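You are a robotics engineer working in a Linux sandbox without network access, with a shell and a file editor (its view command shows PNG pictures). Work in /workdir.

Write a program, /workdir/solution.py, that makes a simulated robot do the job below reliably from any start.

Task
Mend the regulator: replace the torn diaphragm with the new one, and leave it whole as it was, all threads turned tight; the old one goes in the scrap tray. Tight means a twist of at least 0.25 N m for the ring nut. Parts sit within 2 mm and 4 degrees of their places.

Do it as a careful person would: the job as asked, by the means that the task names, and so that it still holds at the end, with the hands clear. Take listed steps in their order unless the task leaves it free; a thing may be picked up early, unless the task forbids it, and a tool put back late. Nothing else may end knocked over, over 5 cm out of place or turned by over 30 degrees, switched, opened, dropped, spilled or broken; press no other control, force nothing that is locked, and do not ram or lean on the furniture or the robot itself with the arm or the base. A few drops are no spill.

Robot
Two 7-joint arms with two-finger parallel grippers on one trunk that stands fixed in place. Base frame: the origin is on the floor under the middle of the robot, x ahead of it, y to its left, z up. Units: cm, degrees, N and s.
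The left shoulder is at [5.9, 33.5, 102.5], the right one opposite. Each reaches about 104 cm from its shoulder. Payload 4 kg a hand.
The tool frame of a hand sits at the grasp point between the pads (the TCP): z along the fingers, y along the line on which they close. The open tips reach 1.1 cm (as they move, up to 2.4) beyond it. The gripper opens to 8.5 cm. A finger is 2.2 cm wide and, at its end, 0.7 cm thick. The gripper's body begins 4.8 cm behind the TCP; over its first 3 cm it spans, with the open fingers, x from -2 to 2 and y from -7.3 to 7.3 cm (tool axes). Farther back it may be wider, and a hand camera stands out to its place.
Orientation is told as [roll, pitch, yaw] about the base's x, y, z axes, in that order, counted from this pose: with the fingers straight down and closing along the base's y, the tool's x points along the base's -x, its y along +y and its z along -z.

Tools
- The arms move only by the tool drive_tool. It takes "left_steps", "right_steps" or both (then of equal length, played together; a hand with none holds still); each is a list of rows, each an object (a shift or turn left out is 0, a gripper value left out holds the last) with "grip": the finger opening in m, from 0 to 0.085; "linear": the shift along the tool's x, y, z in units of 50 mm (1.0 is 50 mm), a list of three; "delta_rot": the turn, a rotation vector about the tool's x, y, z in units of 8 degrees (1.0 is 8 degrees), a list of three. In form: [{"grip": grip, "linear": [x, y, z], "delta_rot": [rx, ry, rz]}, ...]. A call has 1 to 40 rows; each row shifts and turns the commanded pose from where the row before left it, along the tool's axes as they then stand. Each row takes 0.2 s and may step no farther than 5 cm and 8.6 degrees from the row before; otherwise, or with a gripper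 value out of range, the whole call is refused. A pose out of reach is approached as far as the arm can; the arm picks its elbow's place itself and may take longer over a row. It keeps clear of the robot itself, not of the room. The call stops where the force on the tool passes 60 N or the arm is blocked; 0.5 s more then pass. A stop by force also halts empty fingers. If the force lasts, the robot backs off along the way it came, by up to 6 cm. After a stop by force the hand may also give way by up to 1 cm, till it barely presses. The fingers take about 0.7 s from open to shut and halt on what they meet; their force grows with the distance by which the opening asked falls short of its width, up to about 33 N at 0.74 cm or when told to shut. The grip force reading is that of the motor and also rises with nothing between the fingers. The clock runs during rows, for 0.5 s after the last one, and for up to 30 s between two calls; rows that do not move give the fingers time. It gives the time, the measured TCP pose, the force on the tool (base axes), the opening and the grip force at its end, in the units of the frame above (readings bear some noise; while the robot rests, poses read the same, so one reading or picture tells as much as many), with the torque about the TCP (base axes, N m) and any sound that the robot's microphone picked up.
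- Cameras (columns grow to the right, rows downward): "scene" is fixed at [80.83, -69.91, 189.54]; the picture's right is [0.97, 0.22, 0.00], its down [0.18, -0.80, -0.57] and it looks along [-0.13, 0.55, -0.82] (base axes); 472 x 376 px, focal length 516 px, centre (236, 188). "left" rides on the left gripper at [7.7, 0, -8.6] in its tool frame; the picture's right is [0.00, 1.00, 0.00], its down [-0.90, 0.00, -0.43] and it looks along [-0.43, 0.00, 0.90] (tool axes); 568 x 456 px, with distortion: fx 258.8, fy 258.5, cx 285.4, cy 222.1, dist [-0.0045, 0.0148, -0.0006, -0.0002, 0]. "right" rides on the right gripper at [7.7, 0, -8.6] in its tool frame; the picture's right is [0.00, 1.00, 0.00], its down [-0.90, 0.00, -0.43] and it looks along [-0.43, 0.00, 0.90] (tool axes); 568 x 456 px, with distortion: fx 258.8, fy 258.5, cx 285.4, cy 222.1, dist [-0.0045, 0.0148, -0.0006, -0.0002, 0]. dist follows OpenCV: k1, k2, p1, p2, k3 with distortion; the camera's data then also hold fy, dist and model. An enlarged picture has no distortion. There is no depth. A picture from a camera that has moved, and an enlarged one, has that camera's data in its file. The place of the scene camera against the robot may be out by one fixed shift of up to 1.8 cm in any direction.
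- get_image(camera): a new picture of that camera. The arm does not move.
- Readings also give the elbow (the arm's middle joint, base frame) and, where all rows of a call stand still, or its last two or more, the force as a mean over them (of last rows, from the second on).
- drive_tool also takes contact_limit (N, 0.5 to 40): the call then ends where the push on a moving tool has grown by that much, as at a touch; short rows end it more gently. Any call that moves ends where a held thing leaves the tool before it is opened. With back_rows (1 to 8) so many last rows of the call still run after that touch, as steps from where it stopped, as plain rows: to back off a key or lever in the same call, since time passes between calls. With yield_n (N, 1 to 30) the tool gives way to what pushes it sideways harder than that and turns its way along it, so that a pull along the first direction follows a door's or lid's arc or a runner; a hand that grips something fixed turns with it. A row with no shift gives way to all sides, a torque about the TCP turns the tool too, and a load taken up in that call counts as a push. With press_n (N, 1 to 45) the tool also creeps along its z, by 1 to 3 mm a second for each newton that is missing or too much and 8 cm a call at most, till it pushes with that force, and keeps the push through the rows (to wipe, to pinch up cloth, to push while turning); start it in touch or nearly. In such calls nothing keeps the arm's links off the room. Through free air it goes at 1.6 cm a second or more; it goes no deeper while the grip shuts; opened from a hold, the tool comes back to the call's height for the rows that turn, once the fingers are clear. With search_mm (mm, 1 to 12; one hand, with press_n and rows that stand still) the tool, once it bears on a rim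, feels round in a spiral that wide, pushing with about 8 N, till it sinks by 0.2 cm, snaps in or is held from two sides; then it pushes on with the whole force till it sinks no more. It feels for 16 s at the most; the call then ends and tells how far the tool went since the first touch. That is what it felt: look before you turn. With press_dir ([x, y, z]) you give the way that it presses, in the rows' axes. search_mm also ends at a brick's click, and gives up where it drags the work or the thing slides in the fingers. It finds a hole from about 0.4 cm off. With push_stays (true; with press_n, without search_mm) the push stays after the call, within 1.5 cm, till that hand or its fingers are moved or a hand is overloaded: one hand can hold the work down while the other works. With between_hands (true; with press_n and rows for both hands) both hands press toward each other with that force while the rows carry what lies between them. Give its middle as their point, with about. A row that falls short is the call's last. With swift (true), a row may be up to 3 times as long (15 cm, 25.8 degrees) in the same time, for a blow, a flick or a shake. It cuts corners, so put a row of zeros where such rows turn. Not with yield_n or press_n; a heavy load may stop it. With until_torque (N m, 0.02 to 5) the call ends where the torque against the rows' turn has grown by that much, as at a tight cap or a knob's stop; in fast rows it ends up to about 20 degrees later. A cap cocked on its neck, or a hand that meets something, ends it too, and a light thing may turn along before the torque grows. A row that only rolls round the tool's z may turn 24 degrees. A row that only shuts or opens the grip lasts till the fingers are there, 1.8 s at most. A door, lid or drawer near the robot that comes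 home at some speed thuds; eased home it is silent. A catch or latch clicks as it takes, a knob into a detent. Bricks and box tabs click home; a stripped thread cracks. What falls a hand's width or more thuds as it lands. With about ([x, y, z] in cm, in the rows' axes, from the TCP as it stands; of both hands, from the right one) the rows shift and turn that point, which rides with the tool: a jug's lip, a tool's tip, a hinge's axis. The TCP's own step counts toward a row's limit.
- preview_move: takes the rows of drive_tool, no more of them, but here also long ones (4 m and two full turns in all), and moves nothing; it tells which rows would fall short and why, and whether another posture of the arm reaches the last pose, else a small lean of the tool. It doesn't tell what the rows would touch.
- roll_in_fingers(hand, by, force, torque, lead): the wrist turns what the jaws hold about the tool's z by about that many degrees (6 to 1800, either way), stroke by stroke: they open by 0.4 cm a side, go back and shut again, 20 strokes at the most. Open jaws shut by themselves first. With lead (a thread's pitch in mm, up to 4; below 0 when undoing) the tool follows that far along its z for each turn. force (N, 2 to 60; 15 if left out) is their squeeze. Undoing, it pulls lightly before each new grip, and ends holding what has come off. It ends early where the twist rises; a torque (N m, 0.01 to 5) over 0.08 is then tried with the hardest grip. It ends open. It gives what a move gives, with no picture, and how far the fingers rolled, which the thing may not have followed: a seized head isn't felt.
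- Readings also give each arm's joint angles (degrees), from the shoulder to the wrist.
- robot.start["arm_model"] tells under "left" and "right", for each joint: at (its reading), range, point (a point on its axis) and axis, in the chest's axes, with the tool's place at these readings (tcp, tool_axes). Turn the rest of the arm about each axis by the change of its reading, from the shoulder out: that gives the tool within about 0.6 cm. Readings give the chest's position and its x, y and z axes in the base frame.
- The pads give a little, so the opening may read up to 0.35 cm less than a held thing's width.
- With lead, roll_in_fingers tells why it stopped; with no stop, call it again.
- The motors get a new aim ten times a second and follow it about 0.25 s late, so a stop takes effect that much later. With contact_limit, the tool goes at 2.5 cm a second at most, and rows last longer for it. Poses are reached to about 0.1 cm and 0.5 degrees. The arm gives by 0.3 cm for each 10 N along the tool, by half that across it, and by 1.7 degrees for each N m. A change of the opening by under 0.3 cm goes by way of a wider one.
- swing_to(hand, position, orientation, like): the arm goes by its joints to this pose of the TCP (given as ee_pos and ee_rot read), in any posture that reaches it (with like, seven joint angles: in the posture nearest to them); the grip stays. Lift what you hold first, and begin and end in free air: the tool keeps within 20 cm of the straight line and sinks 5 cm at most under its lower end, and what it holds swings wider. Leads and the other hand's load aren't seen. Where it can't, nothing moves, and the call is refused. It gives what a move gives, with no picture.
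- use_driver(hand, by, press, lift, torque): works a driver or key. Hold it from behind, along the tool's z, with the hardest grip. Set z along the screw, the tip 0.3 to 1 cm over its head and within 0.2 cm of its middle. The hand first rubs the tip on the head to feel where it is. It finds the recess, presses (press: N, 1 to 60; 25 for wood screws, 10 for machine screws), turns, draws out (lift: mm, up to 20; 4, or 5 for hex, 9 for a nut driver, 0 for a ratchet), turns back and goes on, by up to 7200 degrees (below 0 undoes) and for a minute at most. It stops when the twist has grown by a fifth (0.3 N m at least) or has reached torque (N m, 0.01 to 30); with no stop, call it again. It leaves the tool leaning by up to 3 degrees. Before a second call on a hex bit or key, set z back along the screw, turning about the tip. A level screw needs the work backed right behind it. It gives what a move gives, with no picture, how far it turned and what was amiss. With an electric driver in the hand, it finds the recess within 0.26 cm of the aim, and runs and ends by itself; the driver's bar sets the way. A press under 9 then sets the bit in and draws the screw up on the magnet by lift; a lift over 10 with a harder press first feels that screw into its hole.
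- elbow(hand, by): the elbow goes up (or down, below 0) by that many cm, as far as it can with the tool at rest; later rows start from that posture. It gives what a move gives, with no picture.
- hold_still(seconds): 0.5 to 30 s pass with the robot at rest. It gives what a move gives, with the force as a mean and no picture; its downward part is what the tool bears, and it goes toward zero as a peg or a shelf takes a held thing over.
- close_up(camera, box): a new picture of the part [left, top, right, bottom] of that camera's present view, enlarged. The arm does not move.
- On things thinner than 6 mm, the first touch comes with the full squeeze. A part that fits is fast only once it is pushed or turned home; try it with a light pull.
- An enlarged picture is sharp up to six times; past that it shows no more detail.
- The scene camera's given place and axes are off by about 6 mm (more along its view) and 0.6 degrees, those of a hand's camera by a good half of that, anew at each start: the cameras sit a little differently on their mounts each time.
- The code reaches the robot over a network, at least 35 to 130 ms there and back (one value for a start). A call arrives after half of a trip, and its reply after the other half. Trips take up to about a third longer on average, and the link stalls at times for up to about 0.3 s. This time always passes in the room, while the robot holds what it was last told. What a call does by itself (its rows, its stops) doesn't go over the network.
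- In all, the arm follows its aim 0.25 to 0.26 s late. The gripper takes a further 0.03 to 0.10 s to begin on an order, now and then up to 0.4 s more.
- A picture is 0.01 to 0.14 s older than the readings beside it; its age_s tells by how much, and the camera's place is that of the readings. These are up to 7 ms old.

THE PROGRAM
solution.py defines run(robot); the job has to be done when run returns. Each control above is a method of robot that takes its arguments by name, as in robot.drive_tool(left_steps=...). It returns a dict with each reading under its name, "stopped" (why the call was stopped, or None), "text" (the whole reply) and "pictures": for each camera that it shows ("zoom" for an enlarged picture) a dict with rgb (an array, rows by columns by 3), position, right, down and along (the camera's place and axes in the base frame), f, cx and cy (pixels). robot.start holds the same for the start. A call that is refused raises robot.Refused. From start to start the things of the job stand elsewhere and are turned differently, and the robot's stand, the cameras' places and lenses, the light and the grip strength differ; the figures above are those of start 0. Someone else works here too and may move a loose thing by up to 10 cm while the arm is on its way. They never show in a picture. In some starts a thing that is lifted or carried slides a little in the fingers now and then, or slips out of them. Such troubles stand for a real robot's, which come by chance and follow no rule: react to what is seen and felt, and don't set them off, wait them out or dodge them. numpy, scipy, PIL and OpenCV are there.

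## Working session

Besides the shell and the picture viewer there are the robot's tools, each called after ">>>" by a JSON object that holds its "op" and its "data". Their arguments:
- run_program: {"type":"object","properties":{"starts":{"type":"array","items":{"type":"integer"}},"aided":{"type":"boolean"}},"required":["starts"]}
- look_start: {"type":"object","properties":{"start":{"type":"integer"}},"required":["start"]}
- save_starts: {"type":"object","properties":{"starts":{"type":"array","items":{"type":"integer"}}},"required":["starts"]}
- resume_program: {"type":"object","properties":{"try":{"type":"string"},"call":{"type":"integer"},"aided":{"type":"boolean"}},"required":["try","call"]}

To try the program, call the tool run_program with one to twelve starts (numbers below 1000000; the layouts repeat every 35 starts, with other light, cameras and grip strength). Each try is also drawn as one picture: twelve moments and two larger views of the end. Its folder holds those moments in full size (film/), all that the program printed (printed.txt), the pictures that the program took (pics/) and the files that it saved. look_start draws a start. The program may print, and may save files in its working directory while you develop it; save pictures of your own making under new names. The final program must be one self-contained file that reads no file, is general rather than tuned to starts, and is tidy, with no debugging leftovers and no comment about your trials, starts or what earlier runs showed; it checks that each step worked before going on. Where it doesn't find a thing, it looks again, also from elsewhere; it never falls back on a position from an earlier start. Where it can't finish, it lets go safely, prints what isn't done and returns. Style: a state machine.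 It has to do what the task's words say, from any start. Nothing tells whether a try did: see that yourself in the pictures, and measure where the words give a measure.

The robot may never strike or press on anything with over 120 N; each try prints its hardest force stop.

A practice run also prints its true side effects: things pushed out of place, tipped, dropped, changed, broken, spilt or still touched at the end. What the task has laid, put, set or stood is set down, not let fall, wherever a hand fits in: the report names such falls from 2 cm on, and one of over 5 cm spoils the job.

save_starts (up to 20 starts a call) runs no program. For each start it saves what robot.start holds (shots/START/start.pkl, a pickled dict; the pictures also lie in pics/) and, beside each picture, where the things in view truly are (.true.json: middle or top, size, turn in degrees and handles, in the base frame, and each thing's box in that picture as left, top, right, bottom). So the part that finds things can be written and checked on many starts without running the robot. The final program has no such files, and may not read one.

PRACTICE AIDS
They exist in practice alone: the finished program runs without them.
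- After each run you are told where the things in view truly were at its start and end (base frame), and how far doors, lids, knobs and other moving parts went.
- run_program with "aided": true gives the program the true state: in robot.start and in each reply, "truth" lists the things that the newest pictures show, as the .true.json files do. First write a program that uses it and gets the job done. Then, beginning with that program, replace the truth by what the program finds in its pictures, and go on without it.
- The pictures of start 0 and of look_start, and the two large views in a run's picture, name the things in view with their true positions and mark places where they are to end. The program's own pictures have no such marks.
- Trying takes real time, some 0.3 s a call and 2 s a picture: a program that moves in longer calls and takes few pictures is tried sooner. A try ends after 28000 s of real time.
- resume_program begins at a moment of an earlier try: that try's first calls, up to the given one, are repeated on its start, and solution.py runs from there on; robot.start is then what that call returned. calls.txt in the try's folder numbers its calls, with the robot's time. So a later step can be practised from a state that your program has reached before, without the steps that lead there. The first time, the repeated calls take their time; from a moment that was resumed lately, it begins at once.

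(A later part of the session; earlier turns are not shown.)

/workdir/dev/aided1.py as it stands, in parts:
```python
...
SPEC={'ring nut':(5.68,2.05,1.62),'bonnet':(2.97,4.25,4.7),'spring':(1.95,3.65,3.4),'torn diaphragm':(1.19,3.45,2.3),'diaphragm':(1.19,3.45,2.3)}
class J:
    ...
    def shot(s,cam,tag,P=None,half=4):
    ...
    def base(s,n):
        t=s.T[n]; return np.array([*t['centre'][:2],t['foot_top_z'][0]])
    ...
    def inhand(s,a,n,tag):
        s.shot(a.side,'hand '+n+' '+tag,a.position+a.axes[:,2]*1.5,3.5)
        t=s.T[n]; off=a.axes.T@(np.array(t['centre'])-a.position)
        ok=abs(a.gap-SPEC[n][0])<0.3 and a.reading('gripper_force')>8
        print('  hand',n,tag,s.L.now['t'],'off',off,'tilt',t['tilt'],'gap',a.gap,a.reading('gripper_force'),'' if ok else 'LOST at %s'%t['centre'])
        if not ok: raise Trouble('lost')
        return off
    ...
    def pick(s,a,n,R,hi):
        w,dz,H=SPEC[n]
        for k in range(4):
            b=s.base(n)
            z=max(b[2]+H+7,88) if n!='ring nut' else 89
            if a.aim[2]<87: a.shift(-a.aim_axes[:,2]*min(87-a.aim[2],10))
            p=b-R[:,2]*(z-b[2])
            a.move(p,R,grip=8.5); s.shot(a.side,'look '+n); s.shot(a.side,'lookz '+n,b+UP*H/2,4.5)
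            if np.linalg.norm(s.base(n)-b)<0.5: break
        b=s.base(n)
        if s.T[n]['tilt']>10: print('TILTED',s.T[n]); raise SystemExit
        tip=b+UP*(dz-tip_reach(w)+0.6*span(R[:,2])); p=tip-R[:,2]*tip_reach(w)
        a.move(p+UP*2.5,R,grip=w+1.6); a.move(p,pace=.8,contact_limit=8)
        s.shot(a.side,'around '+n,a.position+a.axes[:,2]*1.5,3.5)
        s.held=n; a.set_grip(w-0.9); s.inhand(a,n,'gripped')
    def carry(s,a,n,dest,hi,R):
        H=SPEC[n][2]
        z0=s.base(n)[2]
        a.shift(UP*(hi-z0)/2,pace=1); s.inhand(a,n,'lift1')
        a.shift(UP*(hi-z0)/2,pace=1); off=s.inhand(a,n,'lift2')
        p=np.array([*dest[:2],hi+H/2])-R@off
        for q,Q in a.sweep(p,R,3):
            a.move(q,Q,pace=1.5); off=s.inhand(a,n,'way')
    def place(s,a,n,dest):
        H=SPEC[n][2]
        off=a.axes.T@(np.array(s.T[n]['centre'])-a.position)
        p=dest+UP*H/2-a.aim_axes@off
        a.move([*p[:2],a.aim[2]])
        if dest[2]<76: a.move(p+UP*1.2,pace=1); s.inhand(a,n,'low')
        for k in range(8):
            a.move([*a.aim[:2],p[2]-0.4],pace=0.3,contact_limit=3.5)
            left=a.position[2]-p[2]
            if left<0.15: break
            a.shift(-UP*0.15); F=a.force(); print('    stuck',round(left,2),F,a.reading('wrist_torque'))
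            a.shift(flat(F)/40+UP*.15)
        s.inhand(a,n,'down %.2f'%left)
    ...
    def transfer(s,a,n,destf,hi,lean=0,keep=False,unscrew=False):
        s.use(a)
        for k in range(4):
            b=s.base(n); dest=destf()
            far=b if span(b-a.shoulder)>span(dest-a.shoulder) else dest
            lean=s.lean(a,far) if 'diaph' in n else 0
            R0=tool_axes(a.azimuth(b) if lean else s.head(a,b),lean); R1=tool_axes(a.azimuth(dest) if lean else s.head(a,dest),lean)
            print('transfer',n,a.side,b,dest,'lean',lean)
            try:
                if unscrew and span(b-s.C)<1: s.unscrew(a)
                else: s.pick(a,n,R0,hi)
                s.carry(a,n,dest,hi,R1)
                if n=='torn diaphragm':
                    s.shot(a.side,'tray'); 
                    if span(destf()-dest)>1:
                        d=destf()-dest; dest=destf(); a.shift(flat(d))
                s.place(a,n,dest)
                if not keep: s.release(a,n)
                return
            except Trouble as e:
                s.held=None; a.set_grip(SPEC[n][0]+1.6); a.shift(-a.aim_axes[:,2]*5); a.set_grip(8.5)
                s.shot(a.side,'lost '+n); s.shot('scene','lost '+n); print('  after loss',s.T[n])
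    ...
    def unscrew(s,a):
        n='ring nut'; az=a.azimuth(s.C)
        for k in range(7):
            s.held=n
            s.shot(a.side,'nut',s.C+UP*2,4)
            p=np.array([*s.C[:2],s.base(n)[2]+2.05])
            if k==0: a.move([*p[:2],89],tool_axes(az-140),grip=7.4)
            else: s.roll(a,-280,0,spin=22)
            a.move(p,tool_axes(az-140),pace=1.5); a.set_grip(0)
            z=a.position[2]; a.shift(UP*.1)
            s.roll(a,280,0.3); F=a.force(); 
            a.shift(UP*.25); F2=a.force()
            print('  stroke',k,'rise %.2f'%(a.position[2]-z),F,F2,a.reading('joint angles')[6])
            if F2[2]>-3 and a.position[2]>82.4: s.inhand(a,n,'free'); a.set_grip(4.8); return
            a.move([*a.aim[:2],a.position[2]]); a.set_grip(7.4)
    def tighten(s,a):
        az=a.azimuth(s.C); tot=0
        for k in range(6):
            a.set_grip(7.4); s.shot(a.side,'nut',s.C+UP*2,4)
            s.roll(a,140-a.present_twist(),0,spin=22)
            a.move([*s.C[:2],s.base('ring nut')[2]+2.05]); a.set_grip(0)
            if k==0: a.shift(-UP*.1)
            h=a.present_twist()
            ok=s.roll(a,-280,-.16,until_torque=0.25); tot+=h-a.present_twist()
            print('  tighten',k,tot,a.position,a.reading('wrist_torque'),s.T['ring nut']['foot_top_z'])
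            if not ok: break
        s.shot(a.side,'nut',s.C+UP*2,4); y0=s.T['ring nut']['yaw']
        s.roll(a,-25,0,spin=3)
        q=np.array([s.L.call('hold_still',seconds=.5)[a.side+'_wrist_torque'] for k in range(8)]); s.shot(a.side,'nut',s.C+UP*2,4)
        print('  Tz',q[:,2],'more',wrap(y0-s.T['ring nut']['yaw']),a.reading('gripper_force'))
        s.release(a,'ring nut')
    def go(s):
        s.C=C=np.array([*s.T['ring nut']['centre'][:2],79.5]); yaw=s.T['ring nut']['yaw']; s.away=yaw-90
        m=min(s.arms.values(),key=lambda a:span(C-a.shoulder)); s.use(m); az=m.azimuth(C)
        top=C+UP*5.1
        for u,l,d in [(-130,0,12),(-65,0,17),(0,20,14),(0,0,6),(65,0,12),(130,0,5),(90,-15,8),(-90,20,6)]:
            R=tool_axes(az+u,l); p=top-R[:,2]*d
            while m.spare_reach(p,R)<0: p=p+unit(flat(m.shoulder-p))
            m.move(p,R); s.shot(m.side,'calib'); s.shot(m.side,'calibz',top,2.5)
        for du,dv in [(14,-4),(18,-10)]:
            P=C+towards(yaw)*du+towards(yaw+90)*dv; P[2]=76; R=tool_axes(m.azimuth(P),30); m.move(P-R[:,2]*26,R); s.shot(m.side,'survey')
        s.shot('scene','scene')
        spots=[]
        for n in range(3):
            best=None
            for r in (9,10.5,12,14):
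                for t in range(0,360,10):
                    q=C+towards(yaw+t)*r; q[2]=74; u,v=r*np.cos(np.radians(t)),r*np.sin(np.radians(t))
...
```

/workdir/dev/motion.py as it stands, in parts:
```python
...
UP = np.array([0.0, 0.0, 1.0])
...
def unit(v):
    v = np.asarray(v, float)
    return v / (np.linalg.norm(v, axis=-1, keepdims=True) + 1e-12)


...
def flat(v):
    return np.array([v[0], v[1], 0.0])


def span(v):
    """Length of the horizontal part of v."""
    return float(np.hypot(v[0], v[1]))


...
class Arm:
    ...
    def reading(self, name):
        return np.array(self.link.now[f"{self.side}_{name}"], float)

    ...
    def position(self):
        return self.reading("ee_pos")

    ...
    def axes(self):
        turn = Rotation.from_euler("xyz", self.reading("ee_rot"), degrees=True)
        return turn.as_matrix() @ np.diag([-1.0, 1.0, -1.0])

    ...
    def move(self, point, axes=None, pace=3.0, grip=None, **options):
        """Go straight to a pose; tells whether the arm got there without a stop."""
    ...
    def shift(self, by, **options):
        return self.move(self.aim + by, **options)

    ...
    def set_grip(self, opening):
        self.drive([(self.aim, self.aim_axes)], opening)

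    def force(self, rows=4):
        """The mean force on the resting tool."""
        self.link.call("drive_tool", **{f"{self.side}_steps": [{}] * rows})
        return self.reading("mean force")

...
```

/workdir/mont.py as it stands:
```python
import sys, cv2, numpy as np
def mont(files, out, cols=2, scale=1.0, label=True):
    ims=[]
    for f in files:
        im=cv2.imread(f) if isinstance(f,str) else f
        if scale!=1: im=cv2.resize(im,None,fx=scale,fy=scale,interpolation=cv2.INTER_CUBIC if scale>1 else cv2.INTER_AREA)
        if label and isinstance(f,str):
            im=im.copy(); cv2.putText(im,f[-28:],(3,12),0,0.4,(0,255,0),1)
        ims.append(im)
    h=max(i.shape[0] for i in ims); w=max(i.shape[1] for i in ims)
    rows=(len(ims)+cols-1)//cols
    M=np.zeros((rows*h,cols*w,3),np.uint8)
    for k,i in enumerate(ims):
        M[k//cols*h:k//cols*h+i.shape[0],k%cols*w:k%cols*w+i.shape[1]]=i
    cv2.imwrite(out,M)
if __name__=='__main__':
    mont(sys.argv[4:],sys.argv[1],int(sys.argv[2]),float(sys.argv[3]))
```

```bash
cd /workdir; cp dev/aided1.py dev/aided2.py; python3 - <<'E'
s=open('dev/aided2.py').read()
s=s.replace("""        s.shot(a.side,'hand '+n+' '+tag,a.position+a.axes[:,2]*1.5,3.5)
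        t=s.T[n]; off=a.axes.T@(np.array(t['centre'])-a.position)
        ok=abs(a.gap-SPEC[n][0])<0.3 and a.reading('gripper_force')>8
        print(""","""        ok=abs(a.gap-SPEC[n][0])<0.3 and a.reading('gripper_force')>18
        if ok and tag not in('gripped','free','over','low'): return s.off
        if not ok: print('  DIP',n,tag,s.L.now['t'],a.gap,a.reading('gripper_force'),a.position); a.force(2)
        s.shot(a.side,'hand '+n+' '+tag,a.position+a.axes[:,2]*1.5,3.5)
        t=s.T[n]; off=a.axes.T@(np.array(t['centre'])-a.position)
        ok=abs(a.gap-SPEC[n][0])<0.3 and a.reading('gripper_force')>8
        old=off if tag in('gripped','free') else s.off; s.off=off
        if not ok or np.linalg.norm(off-old)>.2 or t['tilt']>2: print('  was',old,end=''); print(""")
s=s.replace("a.move(p,R,grip=8.5); s.shot(a.side,'look '+n); s.shot","a.move(p,R,grip=8.5); s.shot(a.side,'look '+n) if b[2]<76 else 0; s.shot")
s=s.replace("        s.shot(a.side,'around '+n,a.position+a.axes[:,2]*1.5,3.5)\n","")
s=s.replace("a.set_grip(w-0.9)","a.set_grip(0)").replace("a.set_grip(4.8); ","")
s=s.replace("a.move(q,Q,pace=1.5); off=s.inhand(a,n,'way')","a.move(q,Q,pace=1.5); off=s.inhand(a,n,'way')\n        if dest[2]>76: s.inhand(a,n,'over')")
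s=s.replace("        off=a.axes.T@(np.array(s.T[n]['centre'])-a.position)\n        p=dest","        off=s.off\n        p=dest")
s=s.replace("a.shift(-UP*0.15); F=a.force(); print('    stuck',round(left,2),F,a.reading('wrist_torque'))\n            a.shift(flat(F)/40+UP*.15)",
"a.move([*a.aim[:2],a.position[2]-.15]); F=a.force(); print('    stuck',n,round(left,2),F)\n            if k==0: s.shot(a.side,'stuck '+n,a.position+a.axes[:,2]*1.5,3.5)\n            if F[2]>1 and span(F)>.3: a.shift(unit(flat(F))*.06+UP*.1)")
s=s.replace("            s.shot(a.side,'nut',s.C+UP*2,4)\n            p=np.array([*s.C[:2],s.base(n)[2]+2.05])","            p=np.array([*s.C[:2],79.4+min(k,3)*.155+2.05])")
s=s.replace("            print('  stroke',k,'rise %.2f'%(a.position[2]-z),F,F2,a.reading('joint angles')[6])","            print('  stroke',k,'rise %.2f'%(a.position[2]-z),F[2],F2[2],end='')")
s=s.replace("a.set_grip(7.4); s.shot(a.side,'nut',s.C+UP*2,4)\n","a.set_grip(7.4)\n").replace("s.base('ring nut')[2]+2.05]); a.set_grip(0)","80-tot/1800+2.05]); a.set_grip(0)")
s=s.replace("            print('  tighten',k,tot,a.position,a.reading('wrist_torque'),s.T['ring nut']['foot_top_z'])\n","")
s=s.replace("print('  Tz',","print('  total',tot,'Tz',")
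s=s.replace("[(-130,0,12),(-65,0,17),(0,20,14),(0,0,6),(65,0,12),(130,0,5),(90,-15,8),(-90,20,6)]","[(-130,0,12),(-65,-10,5),(0,30,14),(0,0,5),(65,0,12),(130,0,5),(90,25,6)]")
s=s.replace("m.move(p,R); s.shot(m.side,'calib'); s.shot(m.side,'calibz',top,2.5)","m.move(p,R); s.shot(m.side,'calib') if d>10 else 0; s.shot(m.side,'calibz',top,3.5)")
s=s.replace("print('transfer',n,a.side,b,dest,'lean',lean)","print('transfer',n,a.side,'lean',lean,end=' ')")
s=s.replace("for du,dv in [(14,-4),(18,-10)]","for du,dv in [(16,-4)]")
open('dev/aided2.py','w').write(s)
E
cat dev/motion.py dev/aided2.py > solution.py; python3 -c "import solution"
```

```text
(no output)
```

>>> {"op": "run_program", "data": {"starts": [1,3,5,12,14,17], "aided": true}}

```text
start 1: the program crashed; ended at 192 s after 123 calls; force stops 0; side effects: none; picture: runs/022_start1/film.png
truly, at the start (base frame, cm): diaphragm middle [61.1, 32.2, 75.1], turned -88.0 degrees; bonnet middle [47.0, 44.0, 82.3], turned 0.0 degrees; ring nut middle [47.0, 44.0, 80.2], turned 0.0 degrees; scrap tray top [70.6, 49.5, 74.4], turned 21.0 degrees; regulator leaflet middle [62.0, 72.3, 87.3], turned 14.0 degrees; scrap tray middle [70.6, 49.5, 75.2], turned 21.0 degrees
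truly, at the end (base frame, cm): diaphragm middle [61.1, 32.2, 75.1], turned -88.0 degrees; spring middle [47.0, 44.0, 81.8], turned 0.0 degrees; bonnet middle [59.0, 44.1, 76.4], turned 0.0 degrees; ring nut middle [36.3, 35.0, 74.8], turned 153.0 degrees; torn diaphragm middle [47.0, 44.0, 80.7], turned 0.0 degrees; scrap tray top [70.6, 49.5, 74.4], turned 21.0 degrees; scrap tray middle [70.6, 49.5, 75.2], turned 21.0 degrees; regulator leaflet middle [62.0, 72.3, 87.3], turned 14.0 degrees
spots [array([45.44, 35.14, 74.  ]), array([59., 44., 74.]), array([36.28, 35.  , 74.  ])]
transfer ring nut left lean 0   stroke 0 rise 0.33 -2.66 -8.64  stroke 1 rise 0.19 -3.48 -12.49  stroke 2 rise 0.16 -9.3 -15.92  stroke 3 rise 0.65 -1.26 -1.16  was [ 0.1  -0.03  1.42]  hand ring nut low 133.5 off [ 0.1  -0.03  1.95] tilt 1 gap 5.69 43.6 
    stuck ring nut 0.59 [-0.21  0.38  2.93]
    stuck ring nut 0.53 [-0.32 -0.27  3.05]
    stuck ring nut 0.52 [ 0.14 -0.18  3.14]
    stuck ring nut 0.52 [ 1.09 -0.21  3.12]
    stuck ring nut 0.54 [-0.34 -0.1   3.12]
    stuck ring nut 0.55 [0.66 0.79 2.92]
    stuck ring nut 0.52 [-0.02  0.28  3.18]
    stuck ring nut 0.52 [ 0.06 -0.21  3.03]
  placed ring nut [36.3, 35.0, 74.8] 0
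transfer bonnet left lean 0    MOVED 191.6 bonnet [58.9, 44.0, 77.5] -> [59.0, 44.1, 76.4] 0
  placed bonnet [59.0, 44.1, 76.4] 0
Traceback (most recent call last):
  File "solution.py", line 400, in run
    try: J(robot).go()
         ~~~~~~~~~~~^^
  File "solution.py", line 390, in go
    s.transfer(m,'spring',lambda:spots[0],82.6)
    ~~~~~~~~~~^^^^^^^^^^^^^^^^^^^^^^^^^^^^^^^^^
  File "solution.py", line 314, in transfer
    b=s.base(n); dest=destf()
  File "solution.py", line 246, in base
    t=s.T[n]; return np.array([*t['centre'][:2],t['foot_top_z'][0]])
      ~~~^^^
KeyError: 'spring'

start 3: the program crashed; ended at 152 s after 94 calls; force stops 0; side effects: none; picture: runs/022_start3/film.png
truly, at the start (base frame, cm): diaphragm middle [59.1, 16.6, 75.1], turned -38.0 degrees; bonnet middle [64.3, 4.9, 82.3], turned -45.0 degrees; ring nut middle [64.3, 4.9, 80.2], turned -45.0 degrees; scrap tray top [75.5, -19.1, 74.4], turned 47.0 degrees
truly, at the end (base frame, cm): diaphragm middle [59.1, 16.6, 75.1], turned -38.0 degrees; bonnet middle [63.4, -7.1, 76.4], turned -37.0 degrees; ring nut middle [50.4, 6.1, 74.8], turned 104.0 degrees; scrap tray top [75.5, -19.1, 74.4], turned 47.0 degrees; scrap tray middle [75.5, -19.1, 75.2], turned 47.0 degrees; regulator leaflet middle [93.8, 2.6, 87.3], turned -42.0 degrees; seal pack middle [92.3, -38.5, 75.0], turned -39.0 degrees; gasket tin middle [99.0, -31.1, 74.9], turned -55.0 degrees
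spots [array([56.93, -0.26, 74.  ]), array([63.25, -7.05, 74.  ]), array([50.35,  6.12, 74.  ])]
transfer ring nut left lean 0   stroke 0 rise 0.28 -4.36 -6.86  stroke 1 rise 0.17 -3.65 -6.49  stroke 2 rise 0.17 -6.89 -9.7  stroke 3 rise 0.66 -1.37 -1.35   MOVED 131.2 ring nut [50.3, 6.1, 76.0] -> [50.4, 6.1, 74.8] 0
  placed ring nut [50.4, 6.1, 74.8] 0
transfer bonnet left lean 0    MOVED 152.3 bonnet [63.4, -7.1, 77.6] -> [63.4, -7.1, 76.4] 0
  placed bonnet [63.4, -7.1, 76.4] 0
Traceback (most recent call last):
  File "solution.py", line 400, in run
    try: J(robot).go()
         ~~~~~~~~~~~^^
  File "solution.py", line 390, in go
    s.transfer(m,'spring',lambda:spots[0],82.6)
    ~~~~~~~~~~^^^^^^^^^^^^^^^^^^^^^^^^^^^^^^^^^
  File "solution.py", line 314, in transfer
    b=s.base(n); dest=destf()
  File "solution.py", line 246, in base
    t=s.T[n]; return np.array([*t['centre'][:2],t['foot_top_z'][0]])
      ~~~^^^
KeyError: 'spring'

start 5: the program ran to its end; ended at 460 s after 380 calls; force stops 0; side effects: none; picture: runs/022_start5/film.png
truly, at the start (base frame, cm): diaphragm middle [71.0, -20.5, 75.1], turned -146.0 degrees; bonnet middle [64.3, 5.0, 82.3], turned -45.0 degrees; ring nut middle [64.3, 5.0, 80.2], turned -45.0 degrees; scrap tray top [77.6, -7.6, 74.4], turned -44.0 degrees; scrap tray middle [77.6, -7.6, 75.2], turned -44.0 degrees
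truly, at the end (base frame, cm): diaphragm middle [64.3, 5.0, 80.7], turned -119.0 degrees; spring middle [51.2, 6.4, 75.7], turned -133.0 degrees; bonnet middle [64.3, 5.0, 82.3], turned -178.0 degrees; ring nut middle [57.8, 2.3, 75.2], turned 41.0 degrees; torn diaphragm middle [77.5, -7.5, 75.5], turned -57.0 degrees; scrap tray top [77.6, -7.7, 74.4], turned -43.0 degrees; scrap tray middle [77.6, -7.7, 75.2], turned -43.0 degrees; regulator leaflet middle [95.0, 13.4, 87.3], turned -58.0 degrees
truly, parts that move: brown kit box inner wall turns from 90 (shut) to 0 (open) degrees: 0 at the start, 0 to 0 on the way, 0 at the end; brown kit box wall top turns from 90 (shut) to 0 (open) degrees: -0 at the start, -0 to -0 on the way, -0 at the end
]}
transfer bonnet left lean 0    MOVED 195.7 bonnet [63.1, -6.8, 77.5] -> [63.1, -6.8, 76.4] 0
  placed bonnet [63.1, -6.8, 76.4] 0
transfer spring left lean 0    MOVED 216.3 spring [56.8, 0.0, 76.9] -> [56.8, -0.1, 75.7] 0
  placed spring [56.8, -0.1, 75.7] 0
transfer torn diaphragm right lean 12    MOVED 244.8 torn diaphragm [77.5, -7.6, 76.8] -> [77.5, -7.5, 75.5] 0
  placed torn diaphragm [77.5, -7.5, 75.5] 0
transfer diaphragm right lean 0   was [0.01 0.   2.33]  hand diaphragm over 262.0 off [0.05 0.01 2.59] tilt 0 gap 1.18 42.5 
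    stuck diaphragm 0.83 [ 0.72 -0.21  2.15]
    stuck diaphragm 0.66 [ 1.66 -1.73  0.5 ]
    stuck diaphragm 0.24 [ 1.09 -2.14  0.51]
  placed diaphragm [64.3, 5.0, 80.7] 0
transfer spring left lean 0     stuck spring 1.78 [-0.27  0.16  2.22]
    stuck spring 1.78 [-0.29 -0.83  3.36]
    stuck spring 1.78 [-0.48  1.43  3.82]
    stuck spring 1.8 [-1.39  0.53  3.97]
    stuck spring 1.78 [ 0.81 -0.62  2.69]
    stuck spring 1.77 [-0.42  0.27  3.12]
    stuck spring 1.77 [-0.41  0.63  3.56]
    stuck spring 1.79 [-0.39  0.34  3.34]
   MOVED 337.0 spring [63.9, 4.9, 83.5] -> [49.7, 6.3, 75.8] 134
  placed spring [49.7, 6.3, 75.8] 134
transfer bonnet left lean 0     stuck bonnet 0.46 [0.03 0.11 2.41]
    stuck bonnet 0.46 [-0.26  0.38  2.48]
    stuck bonnet 0.43 [-0.17 -0.11  2.7 ]
    stuck bonnet 0.43 [-0.07  0.16  2.51]
    stuck bonnet 0.43 [0.03 0.09 2.58]
    stuck bonnet 0.46 [0.26 0.08 2.41]
    stuck bonnet 0.46 [-0.3   0.12  2.64]
    stuck bonnet 0.48 [0.1  0.21 2.37]
  placed bonnet [64.1, 5.0, 82.6] 7
transfer ring nut left lean 0    MOVED 399.6 spring [49.5, 6.4, 75.8] -> [51.2, 6.4, 75.7] 180
   MOVED 399.6 bonnet [64.1, 5.0, 82.6] -> [65.8, 4.7, 83.0] 41
  was [-0.18 -0.04  1.26]  hand ring nut over 399.6 off [-0.24  0.05  1.61] tilt 1 gap 5.63 42.8 
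    stuck ring nut 4.94 [ 0.48 -0.83  2.29]
    stuck ring nut 4.88 [ 0.62 -0.96  2.38]
    stuck ring nut 4.88 [ 1.01 -0.6   2.47]
    stuck ring nut 4.81 [ 0.87 -0.85  2.41]
    stuck ring nut 4.8 [ 1.   -0.63  2.88]
    stuck ring nut 4.75 [ 1.   -0.69  2.37]
    stuck ring nut 4.64 [ 0.93 -0.62  2.52]
    stuck ring nut 4.56 [ 1.42 -1.04  3.33]
   ! 445.0 ['stopped in row 2 (left hand): the torque grew by the amount asked; the commanded pose is now the measured one']
   MOVED 445.0 bonnet [65.8, 4.8, 83.0] -> [64.3, 5.0, 82.3] 0
  total 2.524174019806935 Tz [ 0.96  0.6   0.5   0.28 -0.3   0.49  0.46  0.06] more 0.0 41.3
  placed ring nut [57.8, 2.3, 75.2] 171

start 12: the program crashed; ended at 24 s after 22 calls; force stops 0; side effects: none; picture: runs/022_start12/film.png
truly, at the start (base frame, cm): diaphragm middle [84.3, -7.6, 75.1], turned 163.0 degrees; bonnet middle [64.3, 5.0, 82.3], turned -45.0 degrees; ring nut middle [64.3, 5.0, 80.2], turned -45.0 degrees; scrap tray top [61.2, -6.6, 74.4], turned 152.0 degrees; scrap tray middle [61.2, -6.6, 75.2], turned 152.0 degrees
truly, at the end (base frame, cm): diaphragm middle [84.3, -7.6, 75.1], turned 163.0 degrees; bonnet middle [64.3, 5.0, 82.3], turned -45.0 degrees; ring nut middle [64.3, 5.0, 80.2], turned -45.0 degrees; scrap tray top [61.2, -6.6, 74.4], turned 152.0 degrees; scrap tray middle [61.2, -6.6, 75.2], turned 152.0 degrees; regulator leaflet middle [86.5, 18.0, 87.3], turned -30.0 degrees
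spots [array([52.35,  3.95, 74.  ]), None, None]
Traceback (most recent call last):
  File "solution.py", line 400, in run
    try: J(robot).go()
         ~~~~~~~~~~~^^
  File "solution.py", line 388, in go
    s.transfer(m,'ring nut',lambda:spots[2],85.4,unscrew=True)
    ~~~~~~~~~~^^^^^^^^^^^^^^^^^^^^^^^^^^^^^^^^^^^^^^^^^^^^^^^^
  File "solution.py", line 315, in transfer
    far=b if span(b-a.shoulder)>span(dest-a.shoulder) else dest
                                     ~~~~^~~~~~~~~~~
TypeError: unsupported operand type(s) for -: 'NoneType' and 'float'

start 14: the program crashed; ended at 162 s after 94 calls; force stops 0; side effects: none; picture: runs/022_start14/film.png
truly, at the start (base frame, cm): diaphragm middle [65.5, 31.2, 75.1], turned -144.0 degrees; bonnet middle [47.0, 44.0, 82.3], turned 0.0 degrees; ring nut middle [47.0, 44.0, 80.2], turned 0.0 degrees; scrap tray top [61.9, 48.2, 74.4], turned 143.0 degrees; regulator leaflet middle [51.2, 71.2, 87.3], turned -1.0 degrees; scrap tray middle [61.9, 48.2, 75.2], turned 143.0 degrees
truly, at the end (base frame, cm): diaphragm middle [65.5, 31.2, 75.1], turned -144.0 degrees; bonnet middle [54.7, 34.8, 76.4], turned 0.0 degrees; ring nut middle [36.2, 35.0, 74.8], turned 154.0 degrees; torn diaphragm middle [47.0, 44.0, 80.7], turned 0.0 degrees; scrap tray top [61.9, 48.2, 74.4], turned 143.0 degrees; scrap tray middle [61.9, 48.2, 75.2], turned 143.0 degrees; regulator leaflet middle [51.2, 71.2, 87.3], turned -1.0 degrees
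spots [array([45.44, 35.14, 74.  ]), array([54.71, 34.81, 74.  ]), array([36.28, 35.  , 74.  ])]
transfer ring nut left lean 0   stroke 0 rise 0.32 -6.25 -10.86  stroke 1 rise 0.23 -9.66 -13.46  stroke 2 rise 0.19 -7.2 -12.42  stroke 3 rise 0.61 -1.2 -1.51   MOVED 139.1 ring nut [36.3, 35.0, 76.3] -> [36.2, 35.0, 74.8] 0
  placed ring nut [36.2, 35.0, 74.8] 0
transfer bonnet left lean 0    MOVED 161.9 bonnet [54.6, 34.8, 77.8] -> [54.7, 34.8, 76.4] 0
  placed bonnet [54.7, 34.8, 76.4] 0
Traceback (most recent call last):
  File "solution.py", line 400, in run
    try: J(robot).go()
         ~~~~~~~~~~~^^
  File "solution.py", line 390, in go
    s.transfer(m,'spring',lambda:spots[0],82.6)
    ~~~~~~~~~~^^^^^^^^^^^^^^^^^^^^^^^^^^^^^^^^^
  File "solution.py", line 314, in transfer
    b=s.base(n); dest=destf()
  File "solution.py", line 246, in base
    t=s.T[n]; return np.array([*t['centre'][:2],t['foot_top_z'][0]])
      ~~~^^^
KeyError: 'spring'

start 17: the program crashed; ended at 156 s after 94 calls; force stops 0; side effects: none; picture: runs/022_start17/film.png
truly, at the start (base frame, cm): diaphragm middle [75.7, -22.9, 75.1], turned -90.0 degrees; bonnet middle [64.3, 5.0, 82.3], turned -45.0 degrees; ring nut middle [64.3, 5.0, 80.2], turned -45.0 degrees; scrap tray top [83.1, -13.8, 74.4], turned -69.0 degrees
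truly, at the end (base frame, cm): diaphragm middle [75.7, -22.9, 75.1], turned -90.0 degrees; bonnet middle [63.2, -7.0, 76.4], turned -45.0 degrees; ring nut middle [50.4, 6.2, 74.8], turned 104.0 degrees; scrap tray top [83.1, -13.8, 74.4], turned -69.0 degrees; scrap tray middle [83.1, -13.8, 75.2], turned -69.0 degrees; regulator leaflet middle [93.1, 6.5, 87.3], turned -40.0 degrees; seal pack middle [92.3, -38.5, 75.0], turned -39.0 degrees; gasket tin middle [99.0, -31.1, 74.9], turned -55.0 degrees
spots [array([56.93, -0.16, 74.  ]), array([63.25, -6.95, 74.  ]), array([50.35,  6.22, 74.  ])]
transfer ring nut left lean 0   stroke 0 rise 0.28 -7.11 -9.61  stroke 1 rise 0.19 -5.02 -8.66  stroke 2 rise 0.20 -5.04 -8.8  stroke 3 rise 0.57 -1.07 -1.27   MOVED 133.2 ring nut [50.3, 6.2, 76.1] -> [50.4, 6.2, 74.8] 0
  placed ring nut [50.4, 6.2, 74.8] 0
transfer bonnet left lean 0    MOVED 155.5 bonnet [63.2, -6.9, 77.5] -> [63.2, -7.0, 76.4] 0
  placed bonnet [63.2, -7.0, 76.4] 0
Traceback (most recent call last):
  File "solution.py", line 400, in run
    try: J(robot).go()
         ~~~~~~~~~~~^^
  File "solution.py", line 390, in go
    s.transfer(m,'spring',lambda:spots[0],82.6)
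    ~~~~~~~~~~^^^^^^^^^^^^^^^^^^^^^^^^^^^^^^^^^
  File "solution.py", line 314, in transfer
    b=s.base(n); dest=destf()
  File "solution.py", line 246, in base
    t=s.T[n]; return np.array([*t['centre'][:2],t['foot_top_z'][0]])
      ~~~^^^
KeyError: 'spring'
```

```bash
cd /workdir; cp -r runs/022_start* data/; head -14 runs/022_start5/printed.txt | cut -c1-420; cat > dev/data.py <<'E'
import pickle,glob,cv2,numpy as np
def load(run):
    M=pickle.load(open(f'/workdir/data/{run}/meta.pkl','rb'))
    fs=sorted(f for f in glob.glob(f'/workdir/data/{run}/pics/*.png') if '/000_' not in f)
    assert len(M)==len(fs),(len(M),len(fs))
    for m,f in zip(M,fs): m['file']=f; m['T']={t['name']:t for t in m['truth'] or [] if 'centre' in t}
    return M
def rgb(m): return cv2.imread(m['file'])[:,:,::-1].copy()
E
python3 - <<'E'
import sys; sys.path.insert(0,'dev')
from data import *; from mont import mont
M=load('022_start5')
S=[m for m in M if 'spring' in m['tag'] or 'lost' in m['tag'] or 'DIP' in m['tag']]
for m in S: print(m['file'][-14:],m['tag'],m['now']['t'],m['T'].get('spring',{}).get('centre'),m['T'].get('spring',{}).get('tilt'),m['now']['left_ee_pos'],m['now']['left_ee_rot'])
mont([m['file'] for m in S[-8:]],'tmp/a.png',4,.8)
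E
```

```text
spots [array([56.93, -0.16, 74.  ]), array([63.25, -6.95, 74.  ]), array([50.35,  6.22, 74.  ])]
transfer ring nut left lean 0   stroke 0 rise 0.24 -6.29 -9.87  stroke 1 rise 0.17 -5.01 -8.61  stroke 2 rise 0.15 -4.84 -7.51  stroke 3 rise 0.65 -1.06 -1.07  was [-0.11 -0.    1.31]  hand ring nut low 124.0 off [-0.11  0.04  1.55] tilt 0 gap 5.63 42.0 
    stuck ring nut 0.25 [0.39 0.09 2.35]
    stuck ring nut 0.26 [-0.7  -0.07  2.89]
    stuck ring nut 0.26 [-0.2   0.21  2.31]
    stuck ring nut 0.26 [0.06 0.25 2.72]
    stuck ring nut 0.26 [-0.5   0.17  2.58]
    stuck ring nut 0.23 [0.04 0.08 2.8 ]
    stuck ring nut 0.23 [0.04 0.23 2.77]
    stuck ring nut 0.23 [-0.38  0.2   2.55]
  placed ring nut [50.1, 6.4, 74.8] 0
transfer bonnet left lean 0   DIP bonnet way 169.7 2.94 0.1 [63.13 -6.82 88.63]
   ! 170.9 ['stopped in row 2 (left hand): the held thing left the tool; the commanded pose is now the measured one']
  was [-0.1   0.02  1.91]  hand bonnet way 170.9 off [-1.01  4.86 12.15] tilt 0 gap 0.01 35.0 LOST at [60.4, -2.8, 76.4]
s/143_left.png lost bonnet 174.3 [64.3, 5.0, 81.8] 0 [63.07, -6.83, 93.61] [-0.2, 0.0, 45.0]
/144_scene.png lost bonnet 174.3 [64.3, 5.0, 81.8] 0 [63.07, -6.83, 93.61] [-0.2, 0.0, 45.0]
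s/169_zoom.png lookz spring 198.2 [64.3, 5.0, 81.8] 0 [64.13, 5.05, 90.64] [-0.3, 0.1, 44.9]
s/173_zoom.png hand spring gripped 202.1 [64.2, 5.1, 81.8] 1 [64.14, 5.06, 83.83] [-0.4, 0.1, 44.9]
s/182_zoom.png hand spring low 210.7 [56.8, 0.0, 76.9] 1 [56.76, -0.03, 78.9] [-0.2, 0.0, 44.9]
s/188_zoom.png after spring 216.3 [56.8, -0.1, 75.7] 0 [56.78, -0.14, 85.79] [-0.2, 0.0, 44.8]
s/250_left.png look spring 288.8 [56.8, -0.1, 75.7] 0 [56.42, -0.08, 87.83] [0.1, -0.1, 45.0]
s/251_zoom.png lookz spring 288.8 [56.8, -0.1, 75.7] 0 [56.42, -0.08, 87.83] [0.1, -0.1, 45.0]
s/255_zoom.png hand spring gripped 292.9 [56.7, 0.1, 75.7] 0 [56.43, -0.14, 77.55] [-0.1, 0.2, 44.4]
s/261_zoom.png hand spring over 299.2 [63.9, 4.9, 84.2] 0 [63.64, 4.69, 86.01] [0.0, 0.3, 44.4]
s/267_zoom.png stuck spring 303.7 [63.9, 4.9, 83.5] 0 [63.64, 4.66, 85.39] [-0.1, 0.1, 44.4]
s/302_zoom.png after spring 337.0 [49.7, 6.3, 75.8] 134 [63.47, 4.9, 93.36] [-0.1, 0.2, 44.4]
```

View /workdir/tmp/a.png

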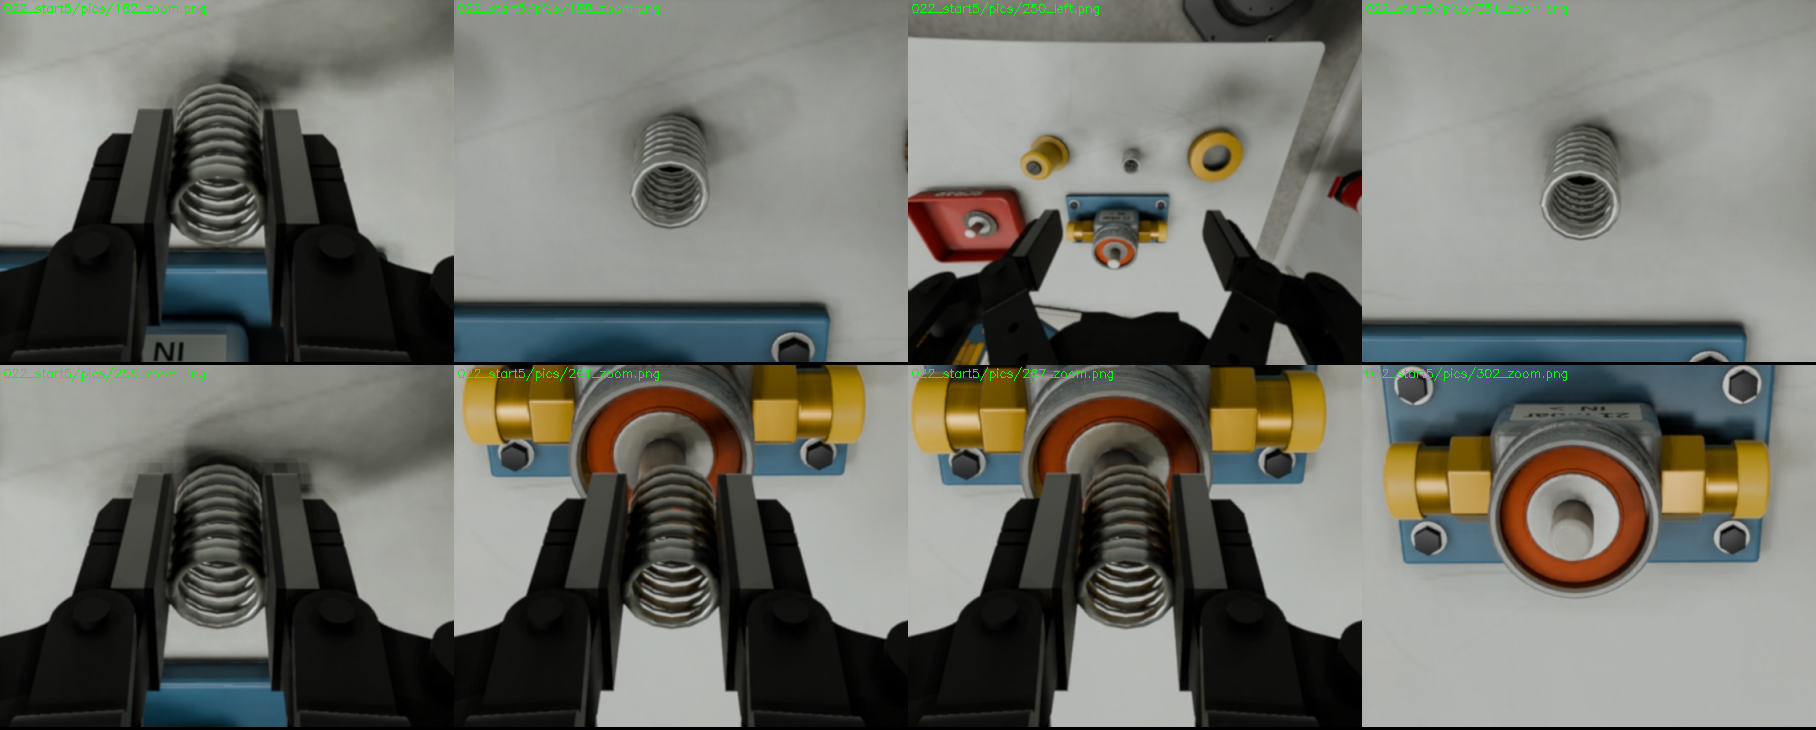

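```bash
cd /workdir
ls shots/3 shots/3/pics; python3 mont.py tmp/a.png 5 0.8 $(for s in $(seq 0 19); do ls shots/$s/pics/*scene.png; done)
```

```text
shots/3:
pics
start.pkl

shots/3/pics:
000_left.json
000_left.png
000_left.true.json
000_right.json
000_right.png
000_right.true.json
000_scene.json
000_scene.png
000_scene.true.json
```

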